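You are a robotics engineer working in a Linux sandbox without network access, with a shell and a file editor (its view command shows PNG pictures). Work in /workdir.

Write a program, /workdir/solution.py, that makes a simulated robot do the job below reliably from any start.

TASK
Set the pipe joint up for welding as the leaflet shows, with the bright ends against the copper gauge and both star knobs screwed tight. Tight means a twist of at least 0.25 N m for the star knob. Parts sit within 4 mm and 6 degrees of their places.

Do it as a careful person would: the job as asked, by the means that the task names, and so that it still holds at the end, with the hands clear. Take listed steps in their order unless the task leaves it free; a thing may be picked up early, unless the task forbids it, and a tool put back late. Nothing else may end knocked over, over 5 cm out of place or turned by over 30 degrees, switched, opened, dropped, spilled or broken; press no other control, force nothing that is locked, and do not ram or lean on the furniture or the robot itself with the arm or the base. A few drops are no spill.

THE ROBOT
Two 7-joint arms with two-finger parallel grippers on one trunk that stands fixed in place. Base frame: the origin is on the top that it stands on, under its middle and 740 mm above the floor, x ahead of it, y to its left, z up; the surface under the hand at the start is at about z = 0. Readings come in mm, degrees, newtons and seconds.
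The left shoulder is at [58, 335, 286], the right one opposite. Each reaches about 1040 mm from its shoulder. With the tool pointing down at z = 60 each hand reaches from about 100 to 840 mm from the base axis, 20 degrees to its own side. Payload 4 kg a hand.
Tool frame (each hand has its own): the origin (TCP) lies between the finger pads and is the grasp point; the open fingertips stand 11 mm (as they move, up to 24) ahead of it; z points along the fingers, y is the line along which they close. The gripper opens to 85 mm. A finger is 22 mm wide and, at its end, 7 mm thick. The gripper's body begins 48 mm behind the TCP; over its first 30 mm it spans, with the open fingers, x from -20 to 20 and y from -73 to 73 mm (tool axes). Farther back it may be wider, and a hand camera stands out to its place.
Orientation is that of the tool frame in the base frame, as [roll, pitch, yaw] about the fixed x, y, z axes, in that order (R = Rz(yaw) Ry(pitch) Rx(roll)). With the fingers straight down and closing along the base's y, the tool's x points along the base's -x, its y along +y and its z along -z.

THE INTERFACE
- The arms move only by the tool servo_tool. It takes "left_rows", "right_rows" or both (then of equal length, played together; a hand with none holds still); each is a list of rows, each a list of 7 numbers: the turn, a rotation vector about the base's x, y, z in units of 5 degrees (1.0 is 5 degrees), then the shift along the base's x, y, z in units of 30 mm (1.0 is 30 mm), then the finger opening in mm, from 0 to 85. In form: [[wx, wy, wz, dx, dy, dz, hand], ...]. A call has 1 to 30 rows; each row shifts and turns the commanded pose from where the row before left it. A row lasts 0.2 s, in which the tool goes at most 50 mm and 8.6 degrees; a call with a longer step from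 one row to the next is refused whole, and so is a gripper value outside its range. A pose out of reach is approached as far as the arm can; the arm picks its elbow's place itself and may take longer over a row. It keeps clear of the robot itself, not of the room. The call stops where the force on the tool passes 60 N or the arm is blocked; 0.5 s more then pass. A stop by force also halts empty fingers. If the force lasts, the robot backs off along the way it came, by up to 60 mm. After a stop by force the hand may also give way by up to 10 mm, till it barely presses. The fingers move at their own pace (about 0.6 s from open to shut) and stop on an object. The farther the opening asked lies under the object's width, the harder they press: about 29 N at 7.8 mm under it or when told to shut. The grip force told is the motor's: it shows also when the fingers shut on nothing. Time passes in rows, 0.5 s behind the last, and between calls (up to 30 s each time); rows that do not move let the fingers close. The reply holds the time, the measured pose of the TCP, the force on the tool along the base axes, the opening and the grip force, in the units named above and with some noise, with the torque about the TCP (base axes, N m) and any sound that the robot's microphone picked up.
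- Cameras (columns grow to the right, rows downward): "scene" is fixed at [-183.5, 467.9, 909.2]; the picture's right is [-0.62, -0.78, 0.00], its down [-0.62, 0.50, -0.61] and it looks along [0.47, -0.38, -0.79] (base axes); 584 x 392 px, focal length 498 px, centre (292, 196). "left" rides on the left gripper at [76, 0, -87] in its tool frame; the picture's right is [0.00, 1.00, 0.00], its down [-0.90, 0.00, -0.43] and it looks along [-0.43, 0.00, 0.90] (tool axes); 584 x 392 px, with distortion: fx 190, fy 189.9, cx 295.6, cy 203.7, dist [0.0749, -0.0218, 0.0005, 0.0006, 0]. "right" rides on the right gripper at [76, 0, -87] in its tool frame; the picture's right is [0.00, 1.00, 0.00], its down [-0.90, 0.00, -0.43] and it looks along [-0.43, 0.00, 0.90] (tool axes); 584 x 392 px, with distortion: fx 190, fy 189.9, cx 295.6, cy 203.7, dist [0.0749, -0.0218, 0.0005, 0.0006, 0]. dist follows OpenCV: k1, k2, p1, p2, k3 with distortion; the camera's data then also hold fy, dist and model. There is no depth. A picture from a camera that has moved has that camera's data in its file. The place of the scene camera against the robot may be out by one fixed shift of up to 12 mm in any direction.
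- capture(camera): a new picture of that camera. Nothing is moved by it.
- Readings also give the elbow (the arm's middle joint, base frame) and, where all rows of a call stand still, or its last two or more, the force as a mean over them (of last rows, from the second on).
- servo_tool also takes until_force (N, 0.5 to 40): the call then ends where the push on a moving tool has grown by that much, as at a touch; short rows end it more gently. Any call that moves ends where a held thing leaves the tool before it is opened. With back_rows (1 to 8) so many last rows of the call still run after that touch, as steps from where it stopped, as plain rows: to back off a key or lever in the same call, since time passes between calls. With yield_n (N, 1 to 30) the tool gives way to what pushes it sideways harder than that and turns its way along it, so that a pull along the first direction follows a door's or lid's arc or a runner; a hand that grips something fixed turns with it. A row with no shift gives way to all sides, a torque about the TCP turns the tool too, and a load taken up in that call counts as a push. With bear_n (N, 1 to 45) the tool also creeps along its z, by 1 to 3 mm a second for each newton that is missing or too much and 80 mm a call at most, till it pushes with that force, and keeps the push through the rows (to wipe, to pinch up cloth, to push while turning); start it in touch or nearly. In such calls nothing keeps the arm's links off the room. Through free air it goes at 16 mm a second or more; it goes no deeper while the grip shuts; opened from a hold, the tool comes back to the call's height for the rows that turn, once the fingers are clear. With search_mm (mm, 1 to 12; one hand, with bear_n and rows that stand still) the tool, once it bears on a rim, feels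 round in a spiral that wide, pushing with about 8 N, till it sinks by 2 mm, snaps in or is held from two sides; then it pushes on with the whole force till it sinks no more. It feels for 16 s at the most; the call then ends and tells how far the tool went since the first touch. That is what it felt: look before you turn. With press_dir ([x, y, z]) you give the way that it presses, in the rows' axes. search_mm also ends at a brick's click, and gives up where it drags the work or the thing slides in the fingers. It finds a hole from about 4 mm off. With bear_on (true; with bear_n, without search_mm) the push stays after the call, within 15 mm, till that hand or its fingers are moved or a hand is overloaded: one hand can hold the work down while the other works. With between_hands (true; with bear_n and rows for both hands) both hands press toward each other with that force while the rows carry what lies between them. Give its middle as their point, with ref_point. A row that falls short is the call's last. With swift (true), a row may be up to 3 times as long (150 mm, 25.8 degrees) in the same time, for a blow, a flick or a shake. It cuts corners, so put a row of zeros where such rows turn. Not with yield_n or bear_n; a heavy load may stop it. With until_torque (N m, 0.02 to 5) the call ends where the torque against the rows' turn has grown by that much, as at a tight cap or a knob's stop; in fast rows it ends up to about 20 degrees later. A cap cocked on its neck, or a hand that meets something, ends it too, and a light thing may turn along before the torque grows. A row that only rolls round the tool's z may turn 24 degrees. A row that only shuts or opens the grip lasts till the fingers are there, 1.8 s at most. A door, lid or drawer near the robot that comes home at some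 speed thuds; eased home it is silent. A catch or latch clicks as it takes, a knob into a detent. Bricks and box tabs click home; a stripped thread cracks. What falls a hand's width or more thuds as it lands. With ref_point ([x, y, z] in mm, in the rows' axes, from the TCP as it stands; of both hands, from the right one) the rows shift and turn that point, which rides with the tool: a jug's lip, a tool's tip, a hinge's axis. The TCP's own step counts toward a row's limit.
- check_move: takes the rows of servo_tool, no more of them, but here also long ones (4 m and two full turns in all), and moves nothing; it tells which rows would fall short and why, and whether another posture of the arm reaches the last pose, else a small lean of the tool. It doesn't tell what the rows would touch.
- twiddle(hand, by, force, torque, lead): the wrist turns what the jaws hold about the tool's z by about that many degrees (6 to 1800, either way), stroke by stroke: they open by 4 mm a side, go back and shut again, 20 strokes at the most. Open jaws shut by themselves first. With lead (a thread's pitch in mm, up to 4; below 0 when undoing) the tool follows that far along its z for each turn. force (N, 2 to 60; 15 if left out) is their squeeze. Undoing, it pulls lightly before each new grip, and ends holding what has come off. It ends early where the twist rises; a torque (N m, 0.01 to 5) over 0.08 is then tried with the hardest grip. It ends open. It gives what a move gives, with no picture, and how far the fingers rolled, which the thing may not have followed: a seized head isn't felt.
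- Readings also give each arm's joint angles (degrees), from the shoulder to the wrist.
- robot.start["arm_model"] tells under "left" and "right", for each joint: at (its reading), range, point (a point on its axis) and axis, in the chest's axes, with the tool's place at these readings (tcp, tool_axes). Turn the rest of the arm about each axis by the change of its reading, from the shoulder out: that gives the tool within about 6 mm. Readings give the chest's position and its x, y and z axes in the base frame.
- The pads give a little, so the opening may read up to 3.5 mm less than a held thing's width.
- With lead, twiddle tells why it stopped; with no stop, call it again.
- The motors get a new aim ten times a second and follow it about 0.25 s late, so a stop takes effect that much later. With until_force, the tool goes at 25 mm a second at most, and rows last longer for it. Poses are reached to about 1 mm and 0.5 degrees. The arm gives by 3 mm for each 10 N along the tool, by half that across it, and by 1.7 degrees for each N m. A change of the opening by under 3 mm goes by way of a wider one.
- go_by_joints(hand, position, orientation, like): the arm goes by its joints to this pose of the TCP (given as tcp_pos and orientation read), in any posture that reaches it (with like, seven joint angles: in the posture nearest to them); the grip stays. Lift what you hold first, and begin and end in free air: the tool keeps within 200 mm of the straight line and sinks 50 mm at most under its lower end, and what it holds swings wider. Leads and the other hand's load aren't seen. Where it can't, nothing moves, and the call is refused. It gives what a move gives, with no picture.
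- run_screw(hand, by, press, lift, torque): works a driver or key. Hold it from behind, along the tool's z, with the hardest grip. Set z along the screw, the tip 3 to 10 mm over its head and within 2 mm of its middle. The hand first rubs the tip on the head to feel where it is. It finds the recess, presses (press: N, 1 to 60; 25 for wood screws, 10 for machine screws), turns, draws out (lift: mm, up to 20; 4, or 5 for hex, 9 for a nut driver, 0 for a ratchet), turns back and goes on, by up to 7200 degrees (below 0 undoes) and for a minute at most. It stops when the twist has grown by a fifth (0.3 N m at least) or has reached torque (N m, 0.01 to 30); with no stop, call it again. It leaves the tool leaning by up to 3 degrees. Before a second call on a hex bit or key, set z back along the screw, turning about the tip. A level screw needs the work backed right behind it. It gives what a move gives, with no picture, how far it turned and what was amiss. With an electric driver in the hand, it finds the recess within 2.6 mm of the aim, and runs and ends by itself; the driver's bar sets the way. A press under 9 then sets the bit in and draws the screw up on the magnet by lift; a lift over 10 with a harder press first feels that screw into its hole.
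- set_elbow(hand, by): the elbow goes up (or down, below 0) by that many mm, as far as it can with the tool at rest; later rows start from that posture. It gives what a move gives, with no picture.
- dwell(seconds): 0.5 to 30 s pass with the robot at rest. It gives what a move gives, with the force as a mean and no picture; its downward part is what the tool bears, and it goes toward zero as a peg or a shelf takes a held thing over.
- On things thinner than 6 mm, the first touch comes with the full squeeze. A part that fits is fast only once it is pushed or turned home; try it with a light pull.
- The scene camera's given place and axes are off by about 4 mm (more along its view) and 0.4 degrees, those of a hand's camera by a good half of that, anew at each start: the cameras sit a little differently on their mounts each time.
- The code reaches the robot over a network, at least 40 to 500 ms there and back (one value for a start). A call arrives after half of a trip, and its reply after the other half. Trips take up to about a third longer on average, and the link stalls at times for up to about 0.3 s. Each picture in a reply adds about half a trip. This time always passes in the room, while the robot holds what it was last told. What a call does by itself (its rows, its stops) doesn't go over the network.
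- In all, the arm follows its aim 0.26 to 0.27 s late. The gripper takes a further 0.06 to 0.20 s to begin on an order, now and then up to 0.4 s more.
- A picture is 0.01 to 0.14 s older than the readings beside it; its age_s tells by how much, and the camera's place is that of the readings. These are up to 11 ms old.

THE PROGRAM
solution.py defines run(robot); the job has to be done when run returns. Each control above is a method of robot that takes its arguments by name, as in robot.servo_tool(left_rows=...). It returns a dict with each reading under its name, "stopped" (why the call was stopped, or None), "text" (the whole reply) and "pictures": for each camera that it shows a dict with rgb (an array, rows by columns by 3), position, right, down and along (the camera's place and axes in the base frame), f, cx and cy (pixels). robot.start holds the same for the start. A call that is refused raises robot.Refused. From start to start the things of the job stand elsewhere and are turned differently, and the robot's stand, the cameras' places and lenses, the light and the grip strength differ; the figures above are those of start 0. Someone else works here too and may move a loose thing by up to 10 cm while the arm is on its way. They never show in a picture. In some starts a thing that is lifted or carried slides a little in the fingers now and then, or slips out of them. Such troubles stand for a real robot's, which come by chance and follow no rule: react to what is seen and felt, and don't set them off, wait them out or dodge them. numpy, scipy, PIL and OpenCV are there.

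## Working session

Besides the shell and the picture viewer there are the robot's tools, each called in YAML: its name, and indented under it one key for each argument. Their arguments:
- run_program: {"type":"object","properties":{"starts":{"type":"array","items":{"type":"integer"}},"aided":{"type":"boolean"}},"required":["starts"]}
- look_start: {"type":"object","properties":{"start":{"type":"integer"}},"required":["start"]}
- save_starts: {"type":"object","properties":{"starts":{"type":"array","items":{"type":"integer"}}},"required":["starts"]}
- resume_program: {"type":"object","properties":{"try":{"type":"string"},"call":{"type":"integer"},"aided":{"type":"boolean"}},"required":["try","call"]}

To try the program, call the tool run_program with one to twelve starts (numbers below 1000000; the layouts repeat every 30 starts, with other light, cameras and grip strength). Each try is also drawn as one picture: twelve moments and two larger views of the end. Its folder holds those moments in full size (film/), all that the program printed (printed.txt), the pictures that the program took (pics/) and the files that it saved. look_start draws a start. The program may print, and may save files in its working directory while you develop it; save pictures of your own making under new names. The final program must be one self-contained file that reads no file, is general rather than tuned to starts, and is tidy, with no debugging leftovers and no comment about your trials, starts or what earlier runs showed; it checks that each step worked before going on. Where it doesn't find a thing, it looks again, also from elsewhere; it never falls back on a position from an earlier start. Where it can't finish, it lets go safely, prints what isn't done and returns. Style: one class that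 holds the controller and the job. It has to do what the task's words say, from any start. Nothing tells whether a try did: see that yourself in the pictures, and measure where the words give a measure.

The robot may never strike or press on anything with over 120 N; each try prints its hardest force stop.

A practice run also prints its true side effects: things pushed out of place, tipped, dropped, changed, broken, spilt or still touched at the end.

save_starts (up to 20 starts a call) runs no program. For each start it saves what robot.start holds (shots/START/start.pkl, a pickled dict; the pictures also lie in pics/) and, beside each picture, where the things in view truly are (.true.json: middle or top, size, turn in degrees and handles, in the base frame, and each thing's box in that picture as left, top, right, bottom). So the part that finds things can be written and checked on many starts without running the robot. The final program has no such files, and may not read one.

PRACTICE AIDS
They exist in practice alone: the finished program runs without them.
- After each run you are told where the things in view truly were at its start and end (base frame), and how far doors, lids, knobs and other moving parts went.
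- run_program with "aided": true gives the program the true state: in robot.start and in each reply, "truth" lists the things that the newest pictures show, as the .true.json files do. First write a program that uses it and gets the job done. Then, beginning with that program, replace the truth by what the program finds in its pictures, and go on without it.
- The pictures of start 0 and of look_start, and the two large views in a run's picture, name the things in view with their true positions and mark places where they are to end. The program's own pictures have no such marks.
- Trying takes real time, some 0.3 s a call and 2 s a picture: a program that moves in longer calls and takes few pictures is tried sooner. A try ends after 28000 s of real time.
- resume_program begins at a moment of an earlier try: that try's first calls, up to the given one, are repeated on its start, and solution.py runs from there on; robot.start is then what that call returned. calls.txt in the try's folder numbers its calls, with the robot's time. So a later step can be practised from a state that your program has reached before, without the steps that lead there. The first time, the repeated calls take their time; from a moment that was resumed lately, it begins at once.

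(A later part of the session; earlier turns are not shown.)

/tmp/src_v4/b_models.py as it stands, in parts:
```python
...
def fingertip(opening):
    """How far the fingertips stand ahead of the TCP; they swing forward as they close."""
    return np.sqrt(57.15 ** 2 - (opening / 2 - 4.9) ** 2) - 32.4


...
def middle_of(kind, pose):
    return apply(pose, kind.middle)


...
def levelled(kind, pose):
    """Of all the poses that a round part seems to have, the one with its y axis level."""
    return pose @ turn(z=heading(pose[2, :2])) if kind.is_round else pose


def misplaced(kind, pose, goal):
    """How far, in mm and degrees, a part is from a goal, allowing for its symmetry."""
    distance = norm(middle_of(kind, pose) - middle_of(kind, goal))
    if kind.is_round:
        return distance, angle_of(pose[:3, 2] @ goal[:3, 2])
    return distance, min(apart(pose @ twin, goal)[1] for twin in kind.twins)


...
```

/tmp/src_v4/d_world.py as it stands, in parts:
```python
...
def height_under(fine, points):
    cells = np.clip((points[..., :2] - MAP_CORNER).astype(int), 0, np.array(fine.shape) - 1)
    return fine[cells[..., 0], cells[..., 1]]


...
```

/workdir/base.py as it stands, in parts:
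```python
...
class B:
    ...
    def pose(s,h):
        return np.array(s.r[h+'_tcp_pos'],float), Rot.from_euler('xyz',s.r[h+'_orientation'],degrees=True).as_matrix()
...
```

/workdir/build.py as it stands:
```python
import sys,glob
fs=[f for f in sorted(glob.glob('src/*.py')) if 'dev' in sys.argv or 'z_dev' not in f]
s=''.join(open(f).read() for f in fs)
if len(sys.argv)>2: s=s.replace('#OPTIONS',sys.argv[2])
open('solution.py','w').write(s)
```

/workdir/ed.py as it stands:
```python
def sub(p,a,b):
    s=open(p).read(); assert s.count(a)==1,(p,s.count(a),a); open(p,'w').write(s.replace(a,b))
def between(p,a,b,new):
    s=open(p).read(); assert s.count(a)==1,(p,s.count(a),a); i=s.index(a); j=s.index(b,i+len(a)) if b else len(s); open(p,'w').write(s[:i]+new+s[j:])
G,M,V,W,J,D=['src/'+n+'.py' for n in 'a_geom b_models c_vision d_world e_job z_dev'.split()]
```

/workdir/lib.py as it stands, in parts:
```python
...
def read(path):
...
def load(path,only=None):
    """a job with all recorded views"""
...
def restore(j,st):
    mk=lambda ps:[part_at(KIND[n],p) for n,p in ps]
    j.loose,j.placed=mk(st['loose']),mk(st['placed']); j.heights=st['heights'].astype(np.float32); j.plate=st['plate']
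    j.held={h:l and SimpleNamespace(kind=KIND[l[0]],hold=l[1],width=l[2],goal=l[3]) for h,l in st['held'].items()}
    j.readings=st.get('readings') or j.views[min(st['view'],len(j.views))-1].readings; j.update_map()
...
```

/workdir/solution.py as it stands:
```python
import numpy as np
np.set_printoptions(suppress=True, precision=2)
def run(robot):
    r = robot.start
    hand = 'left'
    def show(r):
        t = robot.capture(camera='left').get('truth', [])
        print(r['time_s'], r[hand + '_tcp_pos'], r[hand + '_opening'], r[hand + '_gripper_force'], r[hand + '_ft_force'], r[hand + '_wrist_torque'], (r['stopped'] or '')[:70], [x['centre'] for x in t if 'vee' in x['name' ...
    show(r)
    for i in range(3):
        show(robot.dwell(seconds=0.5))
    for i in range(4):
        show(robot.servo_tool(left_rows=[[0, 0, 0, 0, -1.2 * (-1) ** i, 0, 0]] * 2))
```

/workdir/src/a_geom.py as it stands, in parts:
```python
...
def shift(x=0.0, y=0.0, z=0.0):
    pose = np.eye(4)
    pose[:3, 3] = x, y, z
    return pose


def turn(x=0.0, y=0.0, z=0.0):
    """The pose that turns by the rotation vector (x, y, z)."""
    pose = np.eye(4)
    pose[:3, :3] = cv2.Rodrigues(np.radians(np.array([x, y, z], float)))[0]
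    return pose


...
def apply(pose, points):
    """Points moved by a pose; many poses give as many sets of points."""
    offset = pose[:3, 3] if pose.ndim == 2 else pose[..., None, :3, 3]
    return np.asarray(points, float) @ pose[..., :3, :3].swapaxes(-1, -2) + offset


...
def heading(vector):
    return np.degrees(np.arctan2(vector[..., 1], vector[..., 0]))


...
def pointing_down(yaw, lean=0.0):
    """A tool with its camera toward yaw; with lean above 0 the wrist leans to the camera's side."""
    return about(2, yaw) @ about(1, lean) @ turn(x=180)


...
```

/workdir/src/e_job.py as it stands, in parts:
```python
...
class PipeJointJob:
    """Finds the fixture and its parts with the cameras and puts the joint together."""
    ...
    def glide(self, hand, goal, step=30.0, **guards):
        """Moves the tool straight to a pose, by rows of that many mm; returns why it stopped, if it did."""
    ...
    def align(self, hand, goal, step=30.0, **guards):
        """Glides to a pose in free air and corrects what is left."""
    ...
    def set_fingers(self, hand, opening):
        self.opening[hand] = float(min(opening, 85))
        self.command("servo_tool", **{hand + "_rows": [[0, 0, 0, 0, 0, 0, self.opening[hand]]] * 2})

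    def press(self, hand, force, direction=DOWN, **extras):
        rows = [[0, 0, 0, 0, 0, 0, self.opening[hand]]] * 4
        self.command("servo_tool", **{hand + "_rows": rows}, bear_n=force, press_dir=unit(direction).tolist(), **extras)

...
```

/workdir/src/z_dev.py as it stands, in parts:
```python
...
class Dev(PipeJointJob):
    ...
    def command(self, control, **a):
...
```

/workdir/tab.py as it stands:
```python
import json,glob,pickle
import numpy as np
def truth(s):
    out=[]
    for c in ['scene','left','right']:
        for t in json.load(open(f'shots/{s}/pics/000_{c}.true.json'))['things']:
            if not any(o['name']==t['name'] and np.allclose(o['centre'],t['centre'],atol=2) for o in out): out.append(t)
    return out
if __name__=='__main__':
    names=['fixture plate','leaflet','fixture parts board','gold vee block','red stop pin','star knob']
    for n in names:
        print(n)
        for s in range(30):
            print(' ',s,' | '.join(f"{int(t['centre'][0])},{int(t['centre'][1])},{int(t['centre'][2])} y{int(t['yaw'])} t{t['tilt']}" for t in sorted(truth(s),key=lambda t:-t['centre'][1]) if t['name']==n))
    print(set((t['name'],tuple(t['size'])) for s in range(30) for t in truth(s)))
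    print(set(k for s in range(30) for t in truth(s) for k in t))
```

resume_program:
  try: "018_start29"
  call: 63
  aided: true

```text
start 29: the program ran to its end; ended at 179 s after 15 calls; force stops 0; side effects: none; picture: runs/019_start29/film.png
truly, at the start (base frame, mm): gold vee block middle [468.0, 538.0, 23.0], turned -25.0 degrees; red stop pin middle [216.0, 331.0, 31.0], turned 109.0 degrees; steel pipe end middle [359.0, 360.0, 30.0], turned 0.0 degrees; blue clamp strap middle [440.0, 360.0, 25.0], turned 0.0 degrees; gold vee block middle [190.0, -25.0, 23.0], turned -13.0 degrees; red stop pin middle [529.0, -200.0, 31.0], turned -122.0 degrees; steel pipe end middle [359.0, -160.0, 30.0], turned 180.0 degrees; blue clamp strap middle [440.0, -160.0, 25.0], turned 0.0 degrees; copper gap gauge middle [440.0, 470.0, 57.0], turned -90.0 degrees; star knob middle [375.0, 524.0, 12.0], turned 22.0 degrees; star knob middle [372.0, -290.0, 20.0], turned -76.0 degrees; fixture parts board middle [370.0, 400.0, 14.0], turned -90.0 degrees; fixture plate middle [365.0, 100.0, 60.0], turned -90.0 degrees; fixture parts board middle [370.0, -200.0, 14.0], turned -90.0 degrees; leaflet middle [625.0, 100.0, 133.0], turned -90.0 degrees; contact tip box middle [535.0, 650.0, 14.0], turned -90.0 degrees
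truly, at the end (base frame, mm): gold vee block middle [467.0, 536.0, 23.0], turned -26.0 degrees; red stop pin middle [216.0, 331.0, 31.0], turned 109.0 degrees; steel pipe end middle [359.0, 360.0, 30.0], turned 0.0 degrees; blue clamp strap middle [440.0, 360.0, 25.0], turned 0.0 degrees; gold vee block middle [190.0, -25.0, 23.0], turned -13.0 degrees; red stop pin middle [529.0, -200.0, 31.0], turned -122.0 degrees; steel pipe end middle [359.0, -160.0, 30.0], turned 180.0 degrees; blue clamp strap middle [440.0, -160.0, 25.0], turned 0.0 degrees; copper gap gauge middle [440.0, 470.0, 57.0], turned -90.0 degrees; star knob middle [375.0, 524.0, 12.0], turned 22.0 degrees; star knob middle [372.0, -290.0, 20.0], turned -76.0 degrees; contact tip box middle [535.0, 650.0, 14.0], turned -90.0 degrees; gas nozzle box middle [615.0, 650.0, 18.0], turned -90.0 degrees; fixture parts board middle [370.0, 400.0, 14.0], turned -90.0 degrees; drive roller box middle [695.0, 650.0, 16.0], turned -90.0 degrees; orange spatter blanket middle [245.0, 839.0, 23.0], its own corners [[226.0, 850.0, 1.0], [197.0, 706.0, 27.0], [240.0, 829.0, 67.0], [319.0, 995.0, 6.0]], 24% lying open
170.4 [444.0, 549.3, 233.5] 44.6 3.1 [0.5, 0.8, -0.7] [-0.03, 0.05, 0.04]  [[467.0, 536.0, 23.0], [190.0, -25.0, 23.0]]
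171.7 [443.6, 548.9, 232.2] 0.1 20.6 [-0.1, 0.0, -0.3] [0.0, -0.02, -0.01]  [[467.0, 536.0, 23.0], [190.0, -25.0, 23.0]]
173.1 [443.7, 548.9, 232.2] 0.1 21.0 [0.4, 0.6, 0.5] [0.03, 0.02, -0.01]  [[467.0, 536.0, 23.0], [190.0, -25.0, 23.0]]
174.3 [443.7, 548.9, 232.2] 0.1 20.8 [-0.7, 0.1, -0.5] [0.0, 0.01, -0.01]  [[467.0, 536.0, 23.0], [190.0, -25.0, 23.0]]
175.3 [443.9, 548.6, 232.2] 0.1 20.9 [0.6, 1.2, 0.0] [-0.01, -0.01, 0.0] stopped in row 1 (left hand): the held thing left the tool; the comman [[467.0, 536.0, 23.0], [190.0, -25.0, 23.0]]
176.5 [445.1, 620.9, 231.6] 0.1 21.4 [1.3, 0.6, 0.7] [-0.04, 0.0, 0.0]  [[467.0, 536.0, 23.0], [190.0, -25.0, 23.0]]
177.7 [444.3, 547.9, 231.4] 0.1 20.5 [0.0, -0.9, 0.6] [-0.01, 0.04, 0.04]  [[467.0, 536.0, 23.0], [190.0, -25.0, 23.0]]
179.1 [444.7, 621.9, 233.1] 0.1 20.6 [0.6, 0.3, 0.4] [-0.01, -0.01, 0.0]  [[467.0, 536.0, 23.0], [190.0, -25.0, 23.0]]
```

```bash
cd /workdir && for r in 011_start11 011_start3 011_start7 011_start9 012_start17 012_start20 012_start21 012_start22 014_start33; do echo $r; awk '/ locate /{last=$0} /TROUBLE.*left the tool|TROUBLE.*is not in the/{print "  FROM " last; n=2} / locate /&&n>0{print "  TO   " $0; n--}' runs/$r/log.txt | sed 's/  */ /g' | cut -c1-150; done
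```

```text
011_start11
 FROM [494 v49 c224] locate stop pin [ 192.3 -414.1 12. ] [(([ 192. , -413.1, 13.2]), 0.85)]
 TO [527 v52 c241] locate stop pin [ 192. -413.9 25. ] [(([ 132.8, -417. , 12.9]), 0.85)]
 TO [533 v53 c243] locate stop pin [ 132.8 -417. 12.9] [(([ 132.7, -417.3, 13.5]), 0.87)]
011_start3
 FROM [263 v34 c118] locate stop pin [188. 173.8 11.1] [(([187.8, 173.4, 11.9]), 0.93)]
 TO [306 v37 c136] locate stop pin [158. -45. 25.] [(([166. , -39.3, 12.5]), 0.91)]
 TO [368 v44 c171] locate stop pin [ 531.1 -322.6 39.4] [(([ 530.4, -322.3, 39.8]), 0.88)]
011_start7
 FROM [415 v44 c163] locate stop pin [ 202.6 -458.5 40.4] [(([ 202.3, -458.1, 38. ]), 0.89)]
 TO [455 v47 c183] locate stop pin [ 316.2 -397.4 25. ] [(([ 282.8, -385.9, 38.8]), 0.93)]
 TO [538 v54 c220] locate gauge [439.1 321.8 56.4] [(([440.7, 320.1, 51.3]), 0.96)]
011_start9
 FROM [136 v23 c50] locate vee block [ 355.6 -440.1 30.8] [(([ 355.7, -439.8, 31.4]), 0.82)]
 TO [173 v26 c71] locate vee block [ 389.1 -246.7 25. ] [(([ 331.4, -382.4, 14.8]), 0.92)]
 TO [178 v27 c73] locate vee block [ 331.4 -382.4 14.8] [(([ 331.8, -382. , 14.9]), 0.67)]
012_start17
 FROM [405 v42 c165] locate stop pin [238.9 452.6 48. ] [(([239. , 452.4, 48. ]), 0.83)]
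 TO [447 v45 c184] locate stop pin [229.7 35.5 12. ] [(([212.3, -32.8, 38.9]), 0.9), (([105.7, 135.7, 14.4]), 0.49)]
 TO [452 v46 c186] locate stop pin [229.7 35.5 12. ] [(([212.3, -32.8, 38.9]), 0.9), (([105.1, 136.9, 13. ]), 0.73)]
012_start20
 FROM [240 v34 c119] locate stop pin [473.2 476. 38.2] [(([473.8, 476.4, 38.7]), 0.91)]
 TO [276 v37 c137] locate stop pin [473. 477.8 12. ] [(([473.8, 477.7, 38.4]), 0.9)]
 TO [334 v44 c174] locate stop pin [ 370.2 -125. 38.6] [(([ 370.6, -125.1, 38.8]), 0.85)]
012_start21
 FROM [200 v27 c79] locate vee block [158.6 -73.9 31.5] [(([158.1, -73.4, 31.5]), 0.89)]
 TO [255 v32 c108] locate vee block [298. 0.2 31. ] [(([297.9, -0.3, 39.3]), 0.5), (([293. , 111.7, 35.4]), 0.3)]
 TO [266 v33 c110] locate vee block [298. 0.2 31. ] [(([298.9, -0.3, 45.6]), 0.68), (([293. , 111.7, 35.4]), 0.3)]
012_start22
 FROM [624 v64 c267] locate pipe [ 359.6 -259.4 29.9] [(([ 359.1, -259. , 29.5]), 0.92), (([426.4, -90.8, 25.9]), 0.3), (([ 295.7, -132.2, 27.9]), 0.2
 TO [664 v67 c285] locate pipe [ 366.6 -257.7 21. ] [(([ 360. , -265.3, 30.6]), 0.86), (([ 344.7, -130.5, 63.1]), 0.22)]
 TO [749 v74 c321] locate pipe [358.8 261.3 29.8] [(([359.2, 260.8, 30.8]), 0.91), (([297.3, 95.8, 24.2]), 0.42), (([425.1, 95.1, 28. ]), 0.31)]
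014_start33
 FROM [493 v55 c241] locate gauge False [440. 320.7 51.8] [(([439.5, 321.3, 54.6]), 0.9)]
 TO [524 v58 c258] locate gauge False [449.8 170.6 9. ] [(([443.2, 178.6, 11.6]), 0.19)]
 TO [524 v58 c258] locate gauge True [449.8 170.6 9. ] [(([443.2, 178.6, 11.6]), 0.19)]
 FROM [855 v90 c419] locate clamp strap False [ 440. -310.6 24.6] [(([ 439.9, -310.3, 25. ]), 0.93)]
 TO [889 v93 c438] locate clamp strap False [ 446.9 -274.5 15. ] [(([ 440. , -302.1, 25.4]), 0.98), (([ 446.3, -266.4, 9.4]), 0.14)]
 TO [897 v94 c440] locate clamp strap False [ 440. -302.1 25.4] [(([ 440. , -302.2, 25.4]), 0.91)]
```

```bash
cd /workdir && for s in 28 39 40 26 27; do echo == $s; W=170 ./lg 018 $s | grep -E "INJECT|plate|calibrated" | cut -c1-120; done; W=170 ./lg 018 40 | awk '/INJECT/{n++} n>=2' | grep -v refused | head -30
```

```text
== 28
[133 v20 c57] calibrated [14, 18, 11, 15, 13, 13] [1.2 -0.8 0. 0. 0. -0.2 -2.6 -0.8 -7.2 0. -0.2 0.3 1.3 0.4 0. 0. 0.1 0
[201 v23 c75] INJECT vee block [-45.9 17.1 96.8] [303.3 67.5 126.8]
[244 v27 c95] INJECT vee block [-20.3 10.4 100.8] [328.9 60.7 130.8]
[441 v45 c195] INJECT stop pin [104.5 -60.9 249.1] [453.5 -11. 279.1]
[506 v49 c220] INJECT stop pin [-98.1 -119.4 68.8] [250.7 -68.9 98.8]
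== 39
[91 v20 c43] calibrated [12, 18, 11, 16, 16, 16] [-1. 1.1 0.2 -0. 0. 0.1 -1.6 1.7 -1.5 -0. 0.1 -0.1 -0.2 0.9 2.1 -0.1 -0
[167 v23 c65] INJECT vee block [0.3 21.9 123.5] [408.2 -267.2 153.7]
[280 v36 c127] INJECT stop pin [-12.5 -129.6 106.2] [506.4 -383.2 136.4]
[385 v47 c191] INJECT stop pin [1.2 197.1 133.3] [284.7 -142.9 163.5]
== 40
[76 v20 c43] calibrated [12, 18, 15, 12, 15, 15] [0.2 0.4 -0.4 0. -0. 0.1 0.1 0.4 -2.6 -0. -0. -0.3 -1.3 1.3 -2.3 -0.2 0
[503 v58 c258] INJECT pipe [6.2 74.1 167.9] [356.3 25.5 197.5]
[671 v83 c331] INJECT pipe [0.3 80.3 165.5] [350.4 31.7 195.1]
== 26
[118 v20 c54] calibrated [14, 18, 11, 16, 12, 13] [4.1 -3.6 0.2 0. -0. 0.2 0.3 1.3 -3.5 -0.3 0. -0.2 0.8 1. 6.6 -0.3 0.1
[524 v60 c264] INJECT pipe [6.9 -96.1 168.5] [307.2 -46.7 198.7]
== 27
[84 v20 c42] calibrated [14, 9, 15, 16, 18, 11] [-4.6 -3.1 0. -0. 0. 0.1 -3.8 -2.6 -5.4 0. 0.2 -0.2 1.3 1. -4.3 -0.1 0. 
[379 v49 c197] INJECT stop pin [2.6 -126.5 140.3] [352.2 -226.6 170.3]
[570 v69 c312] INJECT pipe [87.5 223.1 151.9] [436.5 123.1 181.9]
[742 v87 c405] INJECT clamp strap [82.9 -212.5 180.7] [432.6 -312.5 210.7]
[671 v83 c331] INJECT pipe [0.3 80.3 165.5] [350.4 31.7 195.1]
[674 v83 c333] TROUBLE injected drop
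[681 v85 c338] found pipe [93.2 20.2 21.4] 0.58
[681 v85 c338] hunted True
[694 v87 c344] locate pipe False [93.2 20.2 21.4] [(([93.4, 20.4, 21.5]), 0.62), (([64.2, 28.3, 116.1]), 0.25)]
[694 v87 c344] plan pipe right 1 [15.5 0.9 0.2] 42 60 [-0.2 -0.3 -0.9] [-0. 0.3 -1. ] 9
[717 v88 c354] last look [0.4 0.1] 0.89
[721 v88 c356] gripped 41.8 36.4 [0.5 0.7 0.5] [-0.3, 0.5, 0.1]
[736 v90 c363] in hand 2 0.75 [-2.4 -0.3 1.8] [0. 0. 0.1]
[751 v90 c371] touch 4.7 [-0.1, 0.4, -2.6]
[752 v90 c372] pressed [-0.1 -0. 0.1] -0.022381384141503268 [-1.0, -1.6, 2.9]
[756 v92 c377] verify pipe [81. 76. 49. 54.] [0. 0.3 0.2] 0.6
[765 v94 c382] locate pipe False [350.4 8.9 77.2] [(([341.9, 7.5, 56.1]), 0.14)]
[765 v94 c382] locate pipe True [350.4 8.9 77.2] [(([341.9, 7.5, 56.1]), 0.14)]
[776 v95 c384] locate pipe False [350.4 8.9 77.2] [(([349.3, 10.6, 78. ]), 0.13)]
[776 v95 c384] locate pipe True [350.4 8.9 77.2] [(([498.5, -20.4, 57.4]), 0.29), (([349.3, 10.6, 78. ]), 0.13)]
[780 v96 c386] locate pipe False [350.4 8.9 77.2] [(([347. , 2.1, 75.9]), 0.19)]
[780 v96 c386] locate pipe True [350.4 8.9 77.2] [(([503.5, -22. , 50. ]), 0.45), (([347. , 2.1, 75.9]), 0.19)]
[788 v97 c389] locate pipe False [350.4 8.9 77.2] [(([350.4, 4.6, 81.4]), 0.15)]
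[788 v97 c389] locate pipe True [350.4 8.9 77.2] [(([350.4, 4.6, 81.4]), 0.15)]
[792 v98 c391] locate pipe False [350.4 8.9 77.2] [(([347.7, 13.5, 72.6]), 0.15)]
[792 v98 c391] locate pipe True [350.4 8.9 77.2] [(([347.7, 13.5, 72.6]), 0.15)]
[792 v98 c391] TROUBLE the pipe is not where it was expected
[817 v104 c405] posture off right [-22. -1. 2.8 122.2 -8.8 59.1 -90.8] [-2.5 -1.8 22. 122.6 -7.9 59.1 -91.5]
[877 v114 c432] hunted False
[877 v114 c432] TROUBLE no pipe was found
[880 v115 c434] found pipe [299.7 -618.3 31.7] 0.58
[880 v115 c434] hunted True
[893 v117 c439] locate pipe False [299.7 -618.3 31.7] [(([298.9, -620.7, 28.2]), 0.02)]
[893 v117 c439] locate pipe True [299.7 -618.3 31.7] [(([224.3, -627.6, 62.8]), 0.21), (([298.9, -620.7, 28.2]), 0.02)]
```

```bash
cd /workdir && cat t26.py; cat t30.py; python3 t26.py 018 "40:(350,7,69):92,93,94,95,96,97"
```

```text
# crops of the views round a point: run start x y z views...
from lib import *
import sys
ims=[]
for a in sys.argv[2:]:
    s,c,vs=a.split(':'); c=np.array(eval(c),float); vs=eval('['+vs+']')
    j=load(f'runs/{sys.argv[1]}_start{s}',only=vs)
    ims+=[crop(j.views[i],[],c,80,2) for i in vs]
mont.mont(ims,4,'v/m.png')
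# thorough search on given views: run/start:kind:x,y,z:views
from lib import *
import sys
ims=[]
for a in sys.argv[1:]:
    p,k,c,vs=a.split(':'); c=np.array(eval(c),float); vs=list(eval('['+vs+']')); k=[x for x in LEAFLET_ORDER if k in x.name][0]
    j=load('runs/'+p.replace('/','_start'),only=vs)
    st=[m[3] for m in j.R['marks'] if m[3]['view']<=vs[-1]][-1]
    j.loose,j.placed=[[SimpleNamespace(kind=KIND[a],pose=p) for a,p in st[q]] for q in ('loose','placed')]
    views=screened([j.views[i] for i in vs],j.screens(c,[o for o in j.loose if o.kind is k]))
    for th in (False,True):
        t=time.time(); f=search(k,views,2,lambda at:norm(at-c)<190,th)
        print(a,th,[(middle_of(k,x.pose),round(x.score,2)) for x in f[:3]],round(time.time()-t,1))
    f=sorted(f,key=lambda x:norm(middle_of(k,x.pose)-c))
    ims+=[crop(v,[(k,x.pose) for x in f[:1]],c,80,2) for v in views[-2:]]
mont.mont(ims,4,'v/m.png')
```

View /workdir/v/m.png

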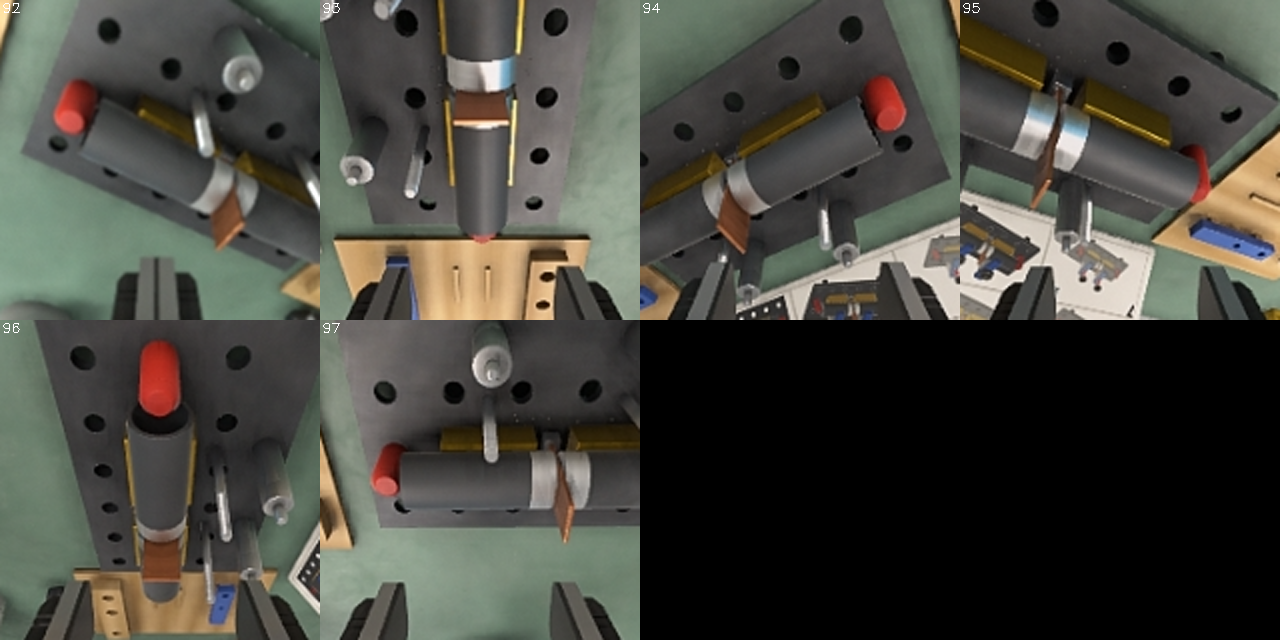

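```bash
cd /workdir && cat > x1.py <<'E'

np.set_printoptions(suppress=True, precision=1, linewidth=200)
def run(robot):
    j = PipeJointJob.__new__(PipeJointJob); j.robot = robot; j.readings = robot.start; j.opening = dict.fromkeys(HANDS, 48.0)
    hand = 'right'
    def gauge():
        t = [x for x in robot.capture(camera=hand)['truth'] if 'gauge' in x['name']]
        return t[0]
    print(gauge(), j.tool(hand)[:3, 3])
    def trial(lean, opening, how, along=20):
        g = gauge(); c = np.array(g['centre'], float); c[2] = 0
        yaw = min((g['yaw'] + k for k in range(-360, 361, 180)), key=lambda y: abs((y + OFF - heading(j.tool(hand)[:2, 0]) + 180) % 360 - 180)) + OFF
        tool = shift(*c) @ turn(z=yaw) @ shift(along, 0, 0) @ pointing_down(0, lean)
        low = apply(tool, box((-11, 11), (0,), (fingertip(opening),)))[:, 2].min()
        tool = shift(z=-low) @ tool @ shift(z=0) ; tool = shift(*((c + turn(z=yaw)[:3, 0] * along - apply(tool, (0, 0, fingertip(opening)))) * (1, 1, 0))) @ tool
        j.set_fingers(hand, opening)
        j.align(hand, shift(z=25) @ tool); j.align(hand, shift(z=6) @ tool, 5)
        if how == 'touch':
            j.glide(hand, shift(z=-4) @ tool, 0.7, until_force=2)
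        else:
            j.glide(hand, shift(z=-4) @ tool, 0.7, until_force=2)
            j.press(hand, how)
        f0, z0 = j.readings[hand + '_ft_force'][2], (j.tool(hand) - tool)[2, 3]
        j.set_fingers(hand, 0)
        o1, f1 = j.readings[hand + '_opening'], j.readings[hand + '_ft_force'][2]
        j.glide(hand, shift(z=12) @ j.tool(hand), 3)
        j.command('dwell', seconds=1)
        print(lean, opening, how, '| z', round(z0, 1), 'f', f0, '| closed', o1, f1, '| lifted', j.readings[hand + '_opening'], gauge()['centre'])
        j.glide(hand, shift(z=-10) @ j.tool(hand), 2, until_force=3)
        j.set_fingers(hand, 48)
        j.glide(hand, shift(z=30) @ j.tool(hand))
    g = gauge(); OFF = OFFSET
    for args in TRIALS: trial(*args)
E
cat > xb.sh <<'E'
#!/bin/bash
python3 build.py && echo "$2" >> solution.py && cat $1 >> solution.py
E
chmod +x xb.sh; python3 - <<'E'
from lib import *
R=read('runs/018_start23')
for m in R['marks']:
    if m[0]=='plan' and m[1]=='gauge': print(m[3]['view'], middle_of(GAUGE,m[2]), 'normal',m[2][:3,1],'long',m[2][:3,2], round(heading(m[2][:2,2])))
E
./xb.sh x1.py "OFFSET, TRIALS = 0, []"
```

```text
58 [389.31 420.84  54.91] normal [-0.03 -1.   -0.04] long [ 0.02 -0.04  1.  ] -61
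62 [390.14  25.76  33.13] normal [ 0.01  0.08 -1.  ] long [-0.99  0.16 -0.  ] 171
69 [ 550.8  -249.7    -0.11] normal [-0.   -0.09  1.  ] long [ 1.   -0.01  0.  ] -1
72 [ 552.05 -234.21    1.14] normal [0.   0.13 0.99] long [ 1.   -0.05  0.01] -3
75 [ 554.37 -248.42    3.89] normal [ 0.02 -0.14 -0.99] long [-0.98 -0.18  0.01] -169
78 [ 560.78 -263.12    0.86] normal [ 0.05 -0.08  1.  ] long [ 0.92  0.38 -0.01] 22
81 [ 554.38 -248.04    1.11] normal [ 0.06 -0.09  0.99] long [ 0.88  0.48 -0.  ] 29
84 [ 541.2  -226.69   -0.24] normal [ 0.04 -0.06  1.  ] long [-0.82 -0.57  0.  ] -145
87 [ 532.66 -214.85    1.7 ] normal [-0.08  0.1   0.99] long [ 0.76  0.65 -0.01] 41
90 [ 533.11 -212.29   -0.02] normal [ 0.06 -0.05  1.  ] long [ 0.72  0.69 -0.  ] 44
93 [ 524.66 -201.69    0.88] normal [ 0.07 -0.06  1.  ] long [ 0.75  0.66 -0.01] 41
96 [ 527.75 -205.88    0.86] normal [-0.07  0.1   0.99] long [ 0.8  0.6 -0. ] 37
99 [ 522.03 -199.24    0.03] normal [ 0.01 -0.01  1.  ] long [-0.8 -0.6 -0. ] -143
104 [346.17 548.07   4.65] normal [ 0.18  0.01 -0.98] long [ 0.02 -1.   -0.  ] -89
107 [356.58 545.69   1.87] normal [ 0.11 -0.    0.99] long [ 0.15  0.99 -0.02] 81
110 [357.   545.03   1.25] normal [-0.12  0.01  0.99] long [0.15 0.99 0.01] 81
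115 [373.45 538.91   3.12] normal [ 0.11 -0.03 -0.99] long [-0.34 -0.94 -0.01] -110
120 [390.93 531.54   1.54] normal [0.04 0.02 1.  ] long [ 0.51  0.86 -0.04] 59
123 [390.86 530.88   0.59] normal [-0.08  0.03  1.  ] long [0.5  0.87 0.02] 60
```

resume_program:
  try: "018_start23"
  call: 336
  aided: true

```text
start 23: the program ran to its end; ended at 791 s after 2 calls; force stops 0; side effects: pipe stop b was dropped, not set down; pipe vee b was dropped, not set down; pipe gauge was dropped, not set down; picture: runs/020_start23/film.png
truly, at the start (base frame, mm): gold vee block middle [310.0, 501.0, 23.0], turned 58.0 degrees; red stop pin middle [470.0, 409.0, 31.0], turned -96.0 degrees; steel pipe end middle [309.0, 310.0, 30.0], turned 0.0 degrees; blue clamp strap middle [390.0, 310.0, 25.0], turned 0.0 degrees; gold vee block middle [157.0, -110.0, 23.0], turned 160.0 degrees; red stop pin middle [399.0, -327.0, 40.0], turned 103.0 degrees; steel pipe end middle [309.0, -210.0, 30.0], turned 180.0 degrees; blue clamp strap middle [390.0, -210.0, 25.0], turned 0.0 degrees; copper gap gauge middle [390.0, 420.0, 57.0], turned -90.0 degrees; star knob middle [310.0, 405.0, 20.0], turned -139.0 degrees; star knob middle [143.0, -228.0, 11.0], turned -51.0 degrees; fixture parts board middle [320.0, 350.0, 14.0], turned -90.0 degrees; fixture plate middle [315.0, 50.0, 60.0], turned -90.0 degrees; leaflet middle [575.0, 50.0, 133.0], turned -90.0 degrees; contact tip box middle [485.0, 600.0, 14.0], turned -90.0 degrees; gas nozzle box middle [565.0, 600.0, 18.0], turned -90.0 degrees
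truly, at the end (base frame, mm): gold vee block middle [300.0, 100.0, 37.0], turned -91.0 degrees; red stop pin middle [301.0, 175.0, 45.0], turned -138.0 degrees; steel pipe end middle [309.0, 310.0, 30.0], turned 0.0 degrees; blue clamp strap middle [390.0, 310.0, 25.0], turned 0.0 degrees; gold vee block middle [301.0, -1.0, 37.0], turned -90.0 degrees; red stop pin middle [300.0, -75.0, 45.0], turned -105.0 degrees; steel pipe end middle [309.0, -210.0, 30.0], turned 180.0 degrees; blue clamp strap middle [390.0, -210.0, 25.0], turned 0.0 degrees; copper gap gauge middle [551.0, -249.0, 2.0], turned -125.0 degrees; star knob middle [310.0, 405.0, 20.0], turned -139.0 degrees; star knob middle [143.0, -228.0, 11.0], turned -51.0 degrees; red tape gun middle [459.0, -450.0, 29.0], turned 0.0 degrees; fixture parts board middle [320.0, -250.0, 14.0], turned -90.0 degrees; leaflet middle [575.0, 50.0, 133.0], turned -90.0 degrees; fixture plate middle [315.0, 50.0, 60.0], turned -90.0 degrees
{'name': 'copper gap gauge', 'centre': [551.0, -249.0, 2.0], 'size': [3.0, 30.0, 95.0], 'yaw': -125.0, 'tilt': 90, 'foot_top_z': [0.0, 3.0]} [ 524.5 -255.8   68.9]
```

```bash
cd /workdir && sed -i "s/g\['yaw'\] + k for k/-1 + k for k/" x1.py && ./xb.sh x1.py "OFFSET, TRIALS = 0, [(0,48,'touch'),(0,38,'touch'),(0,38,3),(20,38,'touch'),(30,48,'touch'),(45,38,'touch'),(45,48,'touch'),(45,38,3),(45,38,6),(-30,38,'touch'),(-45,38,'touch'),(0,48,'touch')]"
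```

```text
(no output)
```

resume_program:
  try: "018_start23"
  call: 336
  aided: true

```text
start 23: the program crashed; ended at 866 s after 51 calls; force stops 0; side effects: pipe stop b was dropped, not set down; pipe vee b was dropped, not set down; pipe gauge was dropped, not set down; picture: runs/021_start23/film.png
truly, at the start (base frame, mm): gold vee block middle [310.0, 501.0, 23.0], turned 58.0 degrees; red stop pin middle [470.0, 409.0, 31.0], turned -96.0 degrees; steel pipe end middle [309.0, 310.0, 30.0], turned 0.0 degrees; blue clamp strap middle [390.0, 310.0, 25.0], turned 0.0 degrees; gold vee block middle [157.0, -110.0, 23.0], turned 160.0 degrees; red stop pin middle [399.0, -327.0, 40.0], turned 103.0 degrees; steel pipe end middle [309.0, -210.0, 30.0], turned 180.0 degrees; blue clamp strap middle [390.0, -210.0, 25.0], turned 0.0 degrees; copper gap gauge middle [390.0, 420.0, 57.0], turned -90.0 degrees; star knob middle [310.0, 405.0, 20.0], turned -139.0 degrees; star knob middle [143.0, -228.0, 11.0], turned -51.0 degrees; fixture parts board middle [320.0, 350.0, 14.0], turned -90.0 degrees; fixture plate middle [315.0, 50.0, 60.0], turned -90.0 degrees; leaflet middle [575.0, 50.0, 133.0], turned -90.0 degrees; contact tip box middle [485.0, 600.0, 14.0], turned -90.0 degrees; gas nozzle box middle [565.0, 600.0, 18.0], turned -90.0 degrees
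truly, at the end (base frame, mm): gold vee block middle [300.0, 100.0, 37.0], turned -91.0 degrees; red stop pin middle [301.0, 175.0, 45.0], turned -138.0 degrees; steel pipe end middle [309.0, 310.0, 30.0], turned 0.0 degrees; blue clamp strap middle [390.0, 310.0, 25.0], turned 0.0 degrees; gold vee block middle [301.0, -1.0, 37.0], turned -90.0 degrees; red stop pin middle [300.0, -75.0, 45.0], turned -105.0 degrees; steel pipe end middle [309.0, -210.0, 30.0], turned 180.0 degrees; blue clamp strap middle [390.0, -210.0, 25.0], turned 0.0 degrees; copper gap gauge middle [549.0, -249.0, 2.0], turned 142.0 degrees; star knob middle [310.0, 405.0, 20.0], turned -139.0 degrees; star knob middle [143.0, -228.0, 11.0], turned -51.0 degrees; red tape gun middle [459.0, -450.0, 29.0], turned 0.0 degrees; fixture parts board middle [320.0, -250.0, 14.0], turned -90.0 degrees; leaflet middle [575.0, 50.0, 133.0], turned -90.0 degrees; fixture plate middle [315.0, 50.0, 60.0], turned -90.0 degrees
{'name': 'copper gap gauge', 'centre': [551.0, -249.0, 2.0], 'size': [3.0, 30.0, 95.0], 'yaw': -125.0, 'tilt': 90, 'foot_top_z': [0.0, 3.0]} [ 524.5 -256.    69.1]
0 48 touch | z 0.0 f -0.2 | closed 30.4 3.6 | lifted 30.4 [550.0, -248.0, 11.0]
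0 38 touch | z -0.3 f 0.2 | closed 30.0 2.1 | lifted 30.0 [549.0, -249.0, 12.0]
0 38 3 | z -0.5 f 3.0 | closed 30.0 4.9 | lifted 30.0 [549.0, -249.0, 11.0]
Traceback (most recent call last):
  File "solution.py", line 1734, in run
    for args in TRIALS: trial(*args)
                        ~~~~~^^^^^^^
  File "solution.py", line 1718, in trial
    j.align(hand, shift(z=25) @ tool); j.align(hand, shift(z=6) @ tool, 5)
    ~~~~~~~^^^^^^^^^^^^^^^^^^^^^^^^^^
  File "solution.py", line 1002, in align
    raise RuntimeError(f"the {hand} hand was stopped: {stopped}")
RuntimeError: the right hand was stopped: stopped in row 4 (right hand): the arm was blocked (forearm on something outside); the commanded pose is now the measured one
```

```bash
cd /workdir && ./xb.sh x1.py "OFFSET, TRIALS = 0, [(-20,48,'touch'),(-30,48,'touch'),(-45,38,'touch'),(-45,48,'touch'),(-45,48,'touch'),(-45,38,3),(-45,38,6),(-55,48,'touch'),(-30,38,'touch'),(0,48,'touch')]"
```

```text
(no output)
```

resume_program:
  try: "018_start23"
  call: 336
  aided: true

```text
start 23: the program ran to its end; ended at 1030 s after 156 calls; force stops 0; side effects: pipe stop b was dropped, not set down; pipe vee b was dropped, not set down; pipe gauge was dropped, not set down; picture: runs/022_start23/film.png
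truly, at the start (base frame, mm): gold vee block middle [310.0, 501.0, 23.0], turned 58.0 degrees; red stop pin middle [470.0, 409.0, 31.0], turned -96.0 degrees; steel pipe end middle [309.0, 310.0, 30.0], turned 0.0 degrees; blue clamp strap middle [390.0, 310.0, 25.0], turned 0.0 degrees; gold vee block middle [157.0, -110.0, 23.0], turned 160.0 degrees; red stop pin middle [399.0, -327.0, 40.0], turned 103.0 degrees; steel pipe end middle [309.0, -210.0, 30.0], turned 180.0 degrees; blue clamp strap middle [390.0, -210.0, 25.0], turned 0.0 degrees; copper gap gauge middle [390.0, 420.0, 57.0], turned -90.0 degrees; star knob middle [310.0, 405.0, 20.0], turned -139.0 degrees; star knob middle [143.0, -228.0, 11.0], turned -51.0 degrees; fixture parts board middle [320.0, 350.0, 14.0], turned -90.0 degrees; fixture plate middle [315.0, 50.0, 60.0], turned -90.0 degrees; leaflet middle [575.0, 50.0, 133.0], turned -90.0 degrees; contact tip box middle [485.0, 600.0, 14.0], turned -90.0 degrees; gas nozzle box middle [565.0, 600.0, 18.0], turned -90.0 degrees
truly, at the end (base frame, mm): gold vee block middle [300.0, 100.0, 37.0], turned -91.0 degrees; red stop pin middle [301.0, 175.0, 45.0], turned -138.0 degrees; steel pipe end middle [309.0, 310.0, 30.0], turned 0.0 degrees; blue clamp strap middle [390.0, 310.0, 25.0], turned 0.0 degrees; gold vee block middle [301.0, -1.0, 37.0], turned -90.0 degrees; red stop pin middle [300.0, -75.0, 45.0], turned -105.0 degrees; steel pipe end middle [309.0, -210.0, 30.0], turned 180.0 degrees; blue clamp strap middle [390.0, -210.0, 25.0], turned 0.0 degrees; copper gap gauge middle [550.0, -250.0, 2.0], turned 178.0 degrees; star knob middle [310.0, 405.0, 20.0], turned -139.0 degrees; star knob middle [143.0, -228.0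, 11.0], turned -51.0 degrees; red tape gun middle [459.0, -450.0, 29.0], turned 0.0 degrees; fixture parts board middle [320.0, -250.0, 14.0], turned -90.0 degrees; leaflet middle [575.0, 50.0, 133.0], turned -90.0 degrees; fixture plate middle [315.0, 50.0, 60.0], turned -90.0 degrees
{'name': 'copper gap gauge', 'centre': [551.0, -249.0, 2.0], 'size': [3.0, 30.0, 95.0], 'yaw': -125.0, 'tilt': 90, 'foot_top_z': [0.0, 3.0]} [ 524.5 -256.    69.1]
-20 48 touch | z -0.0 f 0.9 | closed 30.1 3.2 | lifted 30.1 [552.0, -248.0, 11.0]
-30 48 touch | z -0.2 f 1.1 | closed 30.2 3.9 | lifted 30.2 [550.0, -249.0, 11.0]
-45 38 touch | z -0.2 f 1.0 | closed 29.9 1.2 | lifted 29.9 [550.0, -249.0, 13.0]
-45 48 touch | z -0.1 f 0.6 | closed 30.1 4.5 | lifted 30.1 [551.0, -250.0, 11.0]
-45 48 touch | z -0.3 f -0.5 | closed 29.9 4.1 | lifted 29.9 [550.0, -250.0, 12.0]
-45 38 3 | z -0.2 f 3.1 | closed 30.1 4.3 | lifted 30.1 [550.0, -250.0, 12.0]
-45 38 6 | z -0.3 f 5.9 | closed 30.0 9.0 | lifted 30.0 [551.0, -250.0, 10.0]
-55 48 touch | z -0.1 f 0.7 | closed 29.8 2.8 | lifted 29.8 [551.0, -250.0, 13.0]
-30 38 touch | z -0.0 f 0.8 | closed 29.8 2.3 | lifted 29.8 [552.0, -250.0, 13.0]
0 48 touch | z 0.0 f 0.0 | closed 29.9 4.4 | lifted 29.9 [549.0, -249.0, 12.0]
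```

```bash
cd /workdir && python3 - <<'E'
from ed import *
between(M,'def levelled(kind, pose):','def misplaced(','''def levelled(kind, pose):
    """The pose with the roll that pictures do not show taken out: that of a round part, or of a gauge lying flat."""
    if kind is GAUGE and abs(pose[2, 0]) < 0.22 * abs(pose[2, 1]) > 0.2:
        return pose @ turn(z=-np.degrees(np.arctan(pose[2, 0] / pose[2, 1])))
    return pose @ turn(z=heading(pose[2, :2])) if kind.is_round else pose


''')
E
W=170 ./lg 018 27 | awk '/INJECT clamp/{f=1} f' | grep -v refused | head -12; python3 t25.py 018/27 018/25
```

```text
[742 v87 c405] INJECT clamp strap [82.9 -212.5 180.7] [432.6 -312.5 210.7]
[744 v87 c407] TROUBLE injected drop
[754 v89 c413] locate clamp strap False [433.9 -309.4 15. ] [(([510.8, -320.9, 5.2]), 0.85), (([390.2, -152.8, 100.8]), 0.57), (([441.6, -310.2, 34.1]), 0.1)]
[758 v90 c415] locate clamp strap False [510.8 -320.9 5.2] [(([511.2, -321.2, 5.6]), 0.87)]
[758 v90 c415] push clamp strap right [531.7 -389.5 30.7] [-0. -0. -1.] [-8.6 28.7 0. ]
[764 v91 c419] last look [0.5 0.1] 0.8
[771 v91 c423] pushed [-8.6 34.6 0.1] [2.3, -2.8, -0.7] None
[787 v93 c432] locate clamp strap False [502.6 -292.4 5.6] [(([501.9, -317. , 5.5]), 0.86)]
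[787 v93 c432] push clamp strap left [497.4 -245.8 28.6] [0.4 0. -0.9] [0. -30. 0.]
[808 v94 c441] last look [2.1 0.2] 0.66
[816 v94 c445] pushed [0.2 -39.1 -1.8] [-0.4, 0.5, 0.8] None
[842 v96 c458] locate clamp strap False [501.9 -347. 5.5] [(([504.3, -353.2, 5.9]), 0.98)]
018/27 clamp strap [ 486.68 -125.73    5.89] [-0.02 -0.01  1.  ]
  plan 0.2
   RuntimeError('no hand can take the clamp strap') 1.6
018/25 gauge [ 528.72 -234.38    1.03] [ 0.61  0.79 -0.  ]
    plan gauge left 2 [39.8   0.4   0.01  1.66  2.97] 30 48 [ 0.09 -0.08 -0.99] [ 0. -0. -1.] 12
  plan 0.5
    push gauge right [ 528.72 -234.38   36.54] [-0. -0. -1.] [  9.31 -74.42   0.  ]
   ZeroDivisionError('division by zero') 0.3
```

View /workdir/v/a.png

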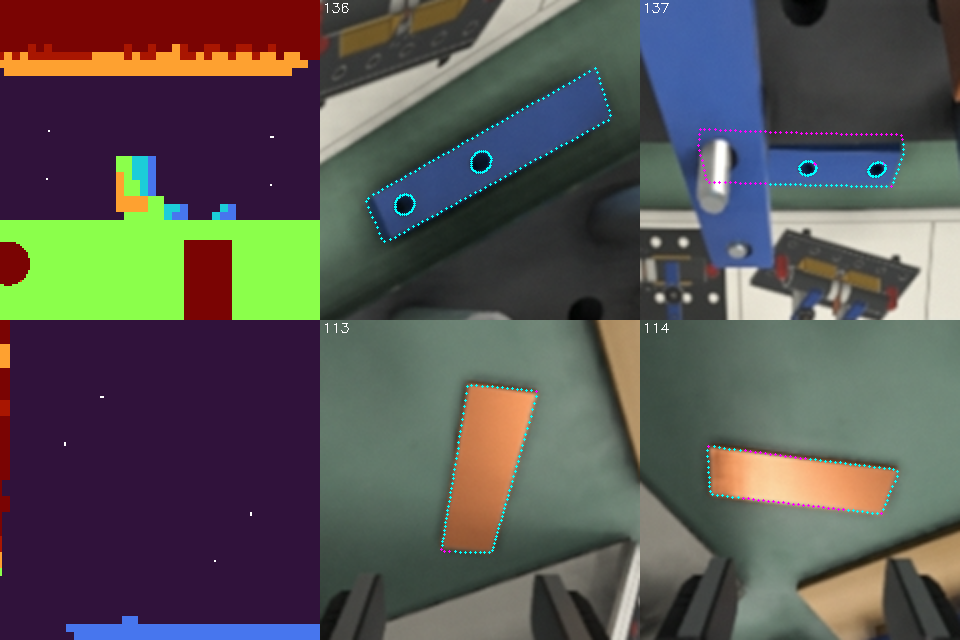

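```bash
cd /workdir && W=170 ./lg 018 27 | awk '/INJECT clamp/{f=1} f' | grep -E "push |TROUBLE" | head -14; cat > t33.py <<'E'
from lib import *
import sys
ims=[]
for a in sys.argv[1:]:
    path='runs/'+a.replace('/','_start')
    R=read(path); m=[m for m in R['marks'] if m[0]=='plan'][-1]
    j=load(path,only=()); restore(j,m[3])
    for y in (-260,-220,-150,-50,0,100,200,260):
        print(y,height_under(j.fine,apply(j.plate,box(range(100,420,12),(y,),(0,)))).astype(int))
    g=apply(j.plate,box(range(450,-350,-2),range(600,-600,-2),(0,)))
    h=height_under(j.fine,g).reshape(400,600)
    ims.append(cv2.applyColorMap((np.sqrt(np.minimum(h,400)/400)*255).astype(np.uint8),cv2.COLORMAP_TURBO))
cv2.imwrite('v/a.png',np.hstack(ims))
E
python3 t33.py 018/27 018/25
```

```text
[744 v87 c407] TROUBLE injected drop
[758 v90 c415] push clamp strap right [531.7 -389.5 30.7] [-0. -0. -1.] [-8.6 28.7 0. ]
[787 v93 c432] push clamp strap left [497.4 -245.8 28.6] [0.4 0. -0.9] [0. -30. 0.]
[842 v96 c458] push clamp strap right [522.7 -423.8 28.6] [-0.4 -0. -0.9] [-0.9 30. 0. ]
[890 v99 c484] push clamp strap right [529.8 -384.5 31.1] [-0. -0. -1.] [-11.5 27.7 0. ]
[929 v102 c505] push clamp strap right [522.4 -375. 29.9] [-0. -0. -1.] [-11.7 27.6 0. ]
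[967 v105 c525] push clamp strap right [493.9 -375.1 28.6] [-0. 0.4 -0.9] [-1.1 30. 0. ]
[996 v108 c542] push clamp strap right [493.7 -345. 28.8] [-0. 0.4 -0.9] [-1.4 30. 0. ]
[1034 v111 c563] push clamp strap right [488.1 -314.8 28.6] [-0. 0.4 -0.9] [-0. 30. 0.]
[1066 v114 c583] TROUBLE no hand can take the clamp strap
[1076 v116 c588] TROUBLE no hand can take the clamp strap
[1089 v118 c594] push clamp strap left [477.2 -276.3 28.5] [0.4 0. -0.9] [-0. 30. 0.]
[1136 v121 c620] TROUBLE no hand can take the clamp strap
[1146 v123 c625] push clamp strap right [477.6 -253.3 31.9] [0. 0.4 -0.9] [0.2 50. 0. ]
-260 [   9    9    0    0    0    0    0    0    0    0    0    0    0    0    0    0    0    0    0    0    0    0    0    0    0 1000 1000]
-220 [   9    9    0    0    0    0    0    0    0    0    0    0    0    0    0    0    0    0    0    0    0    0    0    0    0 1000 1000]
-150 [  30    0    0    0    0    0    0   45   60  105  210  280  280  280  280  280  280  280  280  280   30  280  280  280  280 1000 1000]
-50 [  30    0    0   11   11    0    0   45   80  170  280  280  280  280  280  280  280  280  280  280  280  280  280  280  280 1000 1000]
0 [  30    0    0   12   12    0    0   45   80  135  280  280  280  280  280  280  280  280  280  280  280  280  280  280  280 1000 1000]
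100 [  30    0    0    0    0    0    0   45   80  105  170  280  280  280  280  280  280  280  280  280  280  280   30  280  280 1000 1000]
200 [   9    9    9    9    9    0    0   30   60   80  105  135  280  280   60  280  280  105   80   60   45   30   18    0    0 1000 1000]
260 [   9    9    9    9    9    0    0    0    0    0    0    0    0    0    0    0    0    0    0    0    0    0    0    0    0 1000 1000]
-260 [  29    9    9    9    9    0    0    0    2    4    5    0    0    0    0    0    0    0    0    0    0    0    0    0    0 1000 1000]
-220 [  30    9    9    9    9    9    0    0    0    0    0    3    4    5    0    0    0    0    0    0    0    0    0    0    0 1000 1000]
-150 [  30    0    0    0    0    0    0    0   60   80  105  135  170  170   60  210   45  280  170   60   45   30    9    0    0 1000 1000]
-50 [  30    0    0    0    0    0    0   45   80  135  170  170  280  280  280  280  280  280  280  135  105   60   18    0    0 1000 1000]
0 [  30    0    0    0    0    0    0   45   80  135  170  210  280  280  280  280  280  280  280  280  280   60   30    0    0 1000 1000]
100 [  30    0    0    0    0    0    0   45   60  105  170  170  280  280  280  280  280  280  280  280  280  280  280    0    0 1000 1000]
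200 [   0    0    9    9    9    0    0    0   60   80  105  280  280  280  280  280  280  280  280  280  105   45   30    9    0 1000 1000]
260 [   9    9    9    9    9    0    0    0   30   60   80  105  135  135    0  210  210    0    0    0    0    0    0    0    0 1000 1000]
```

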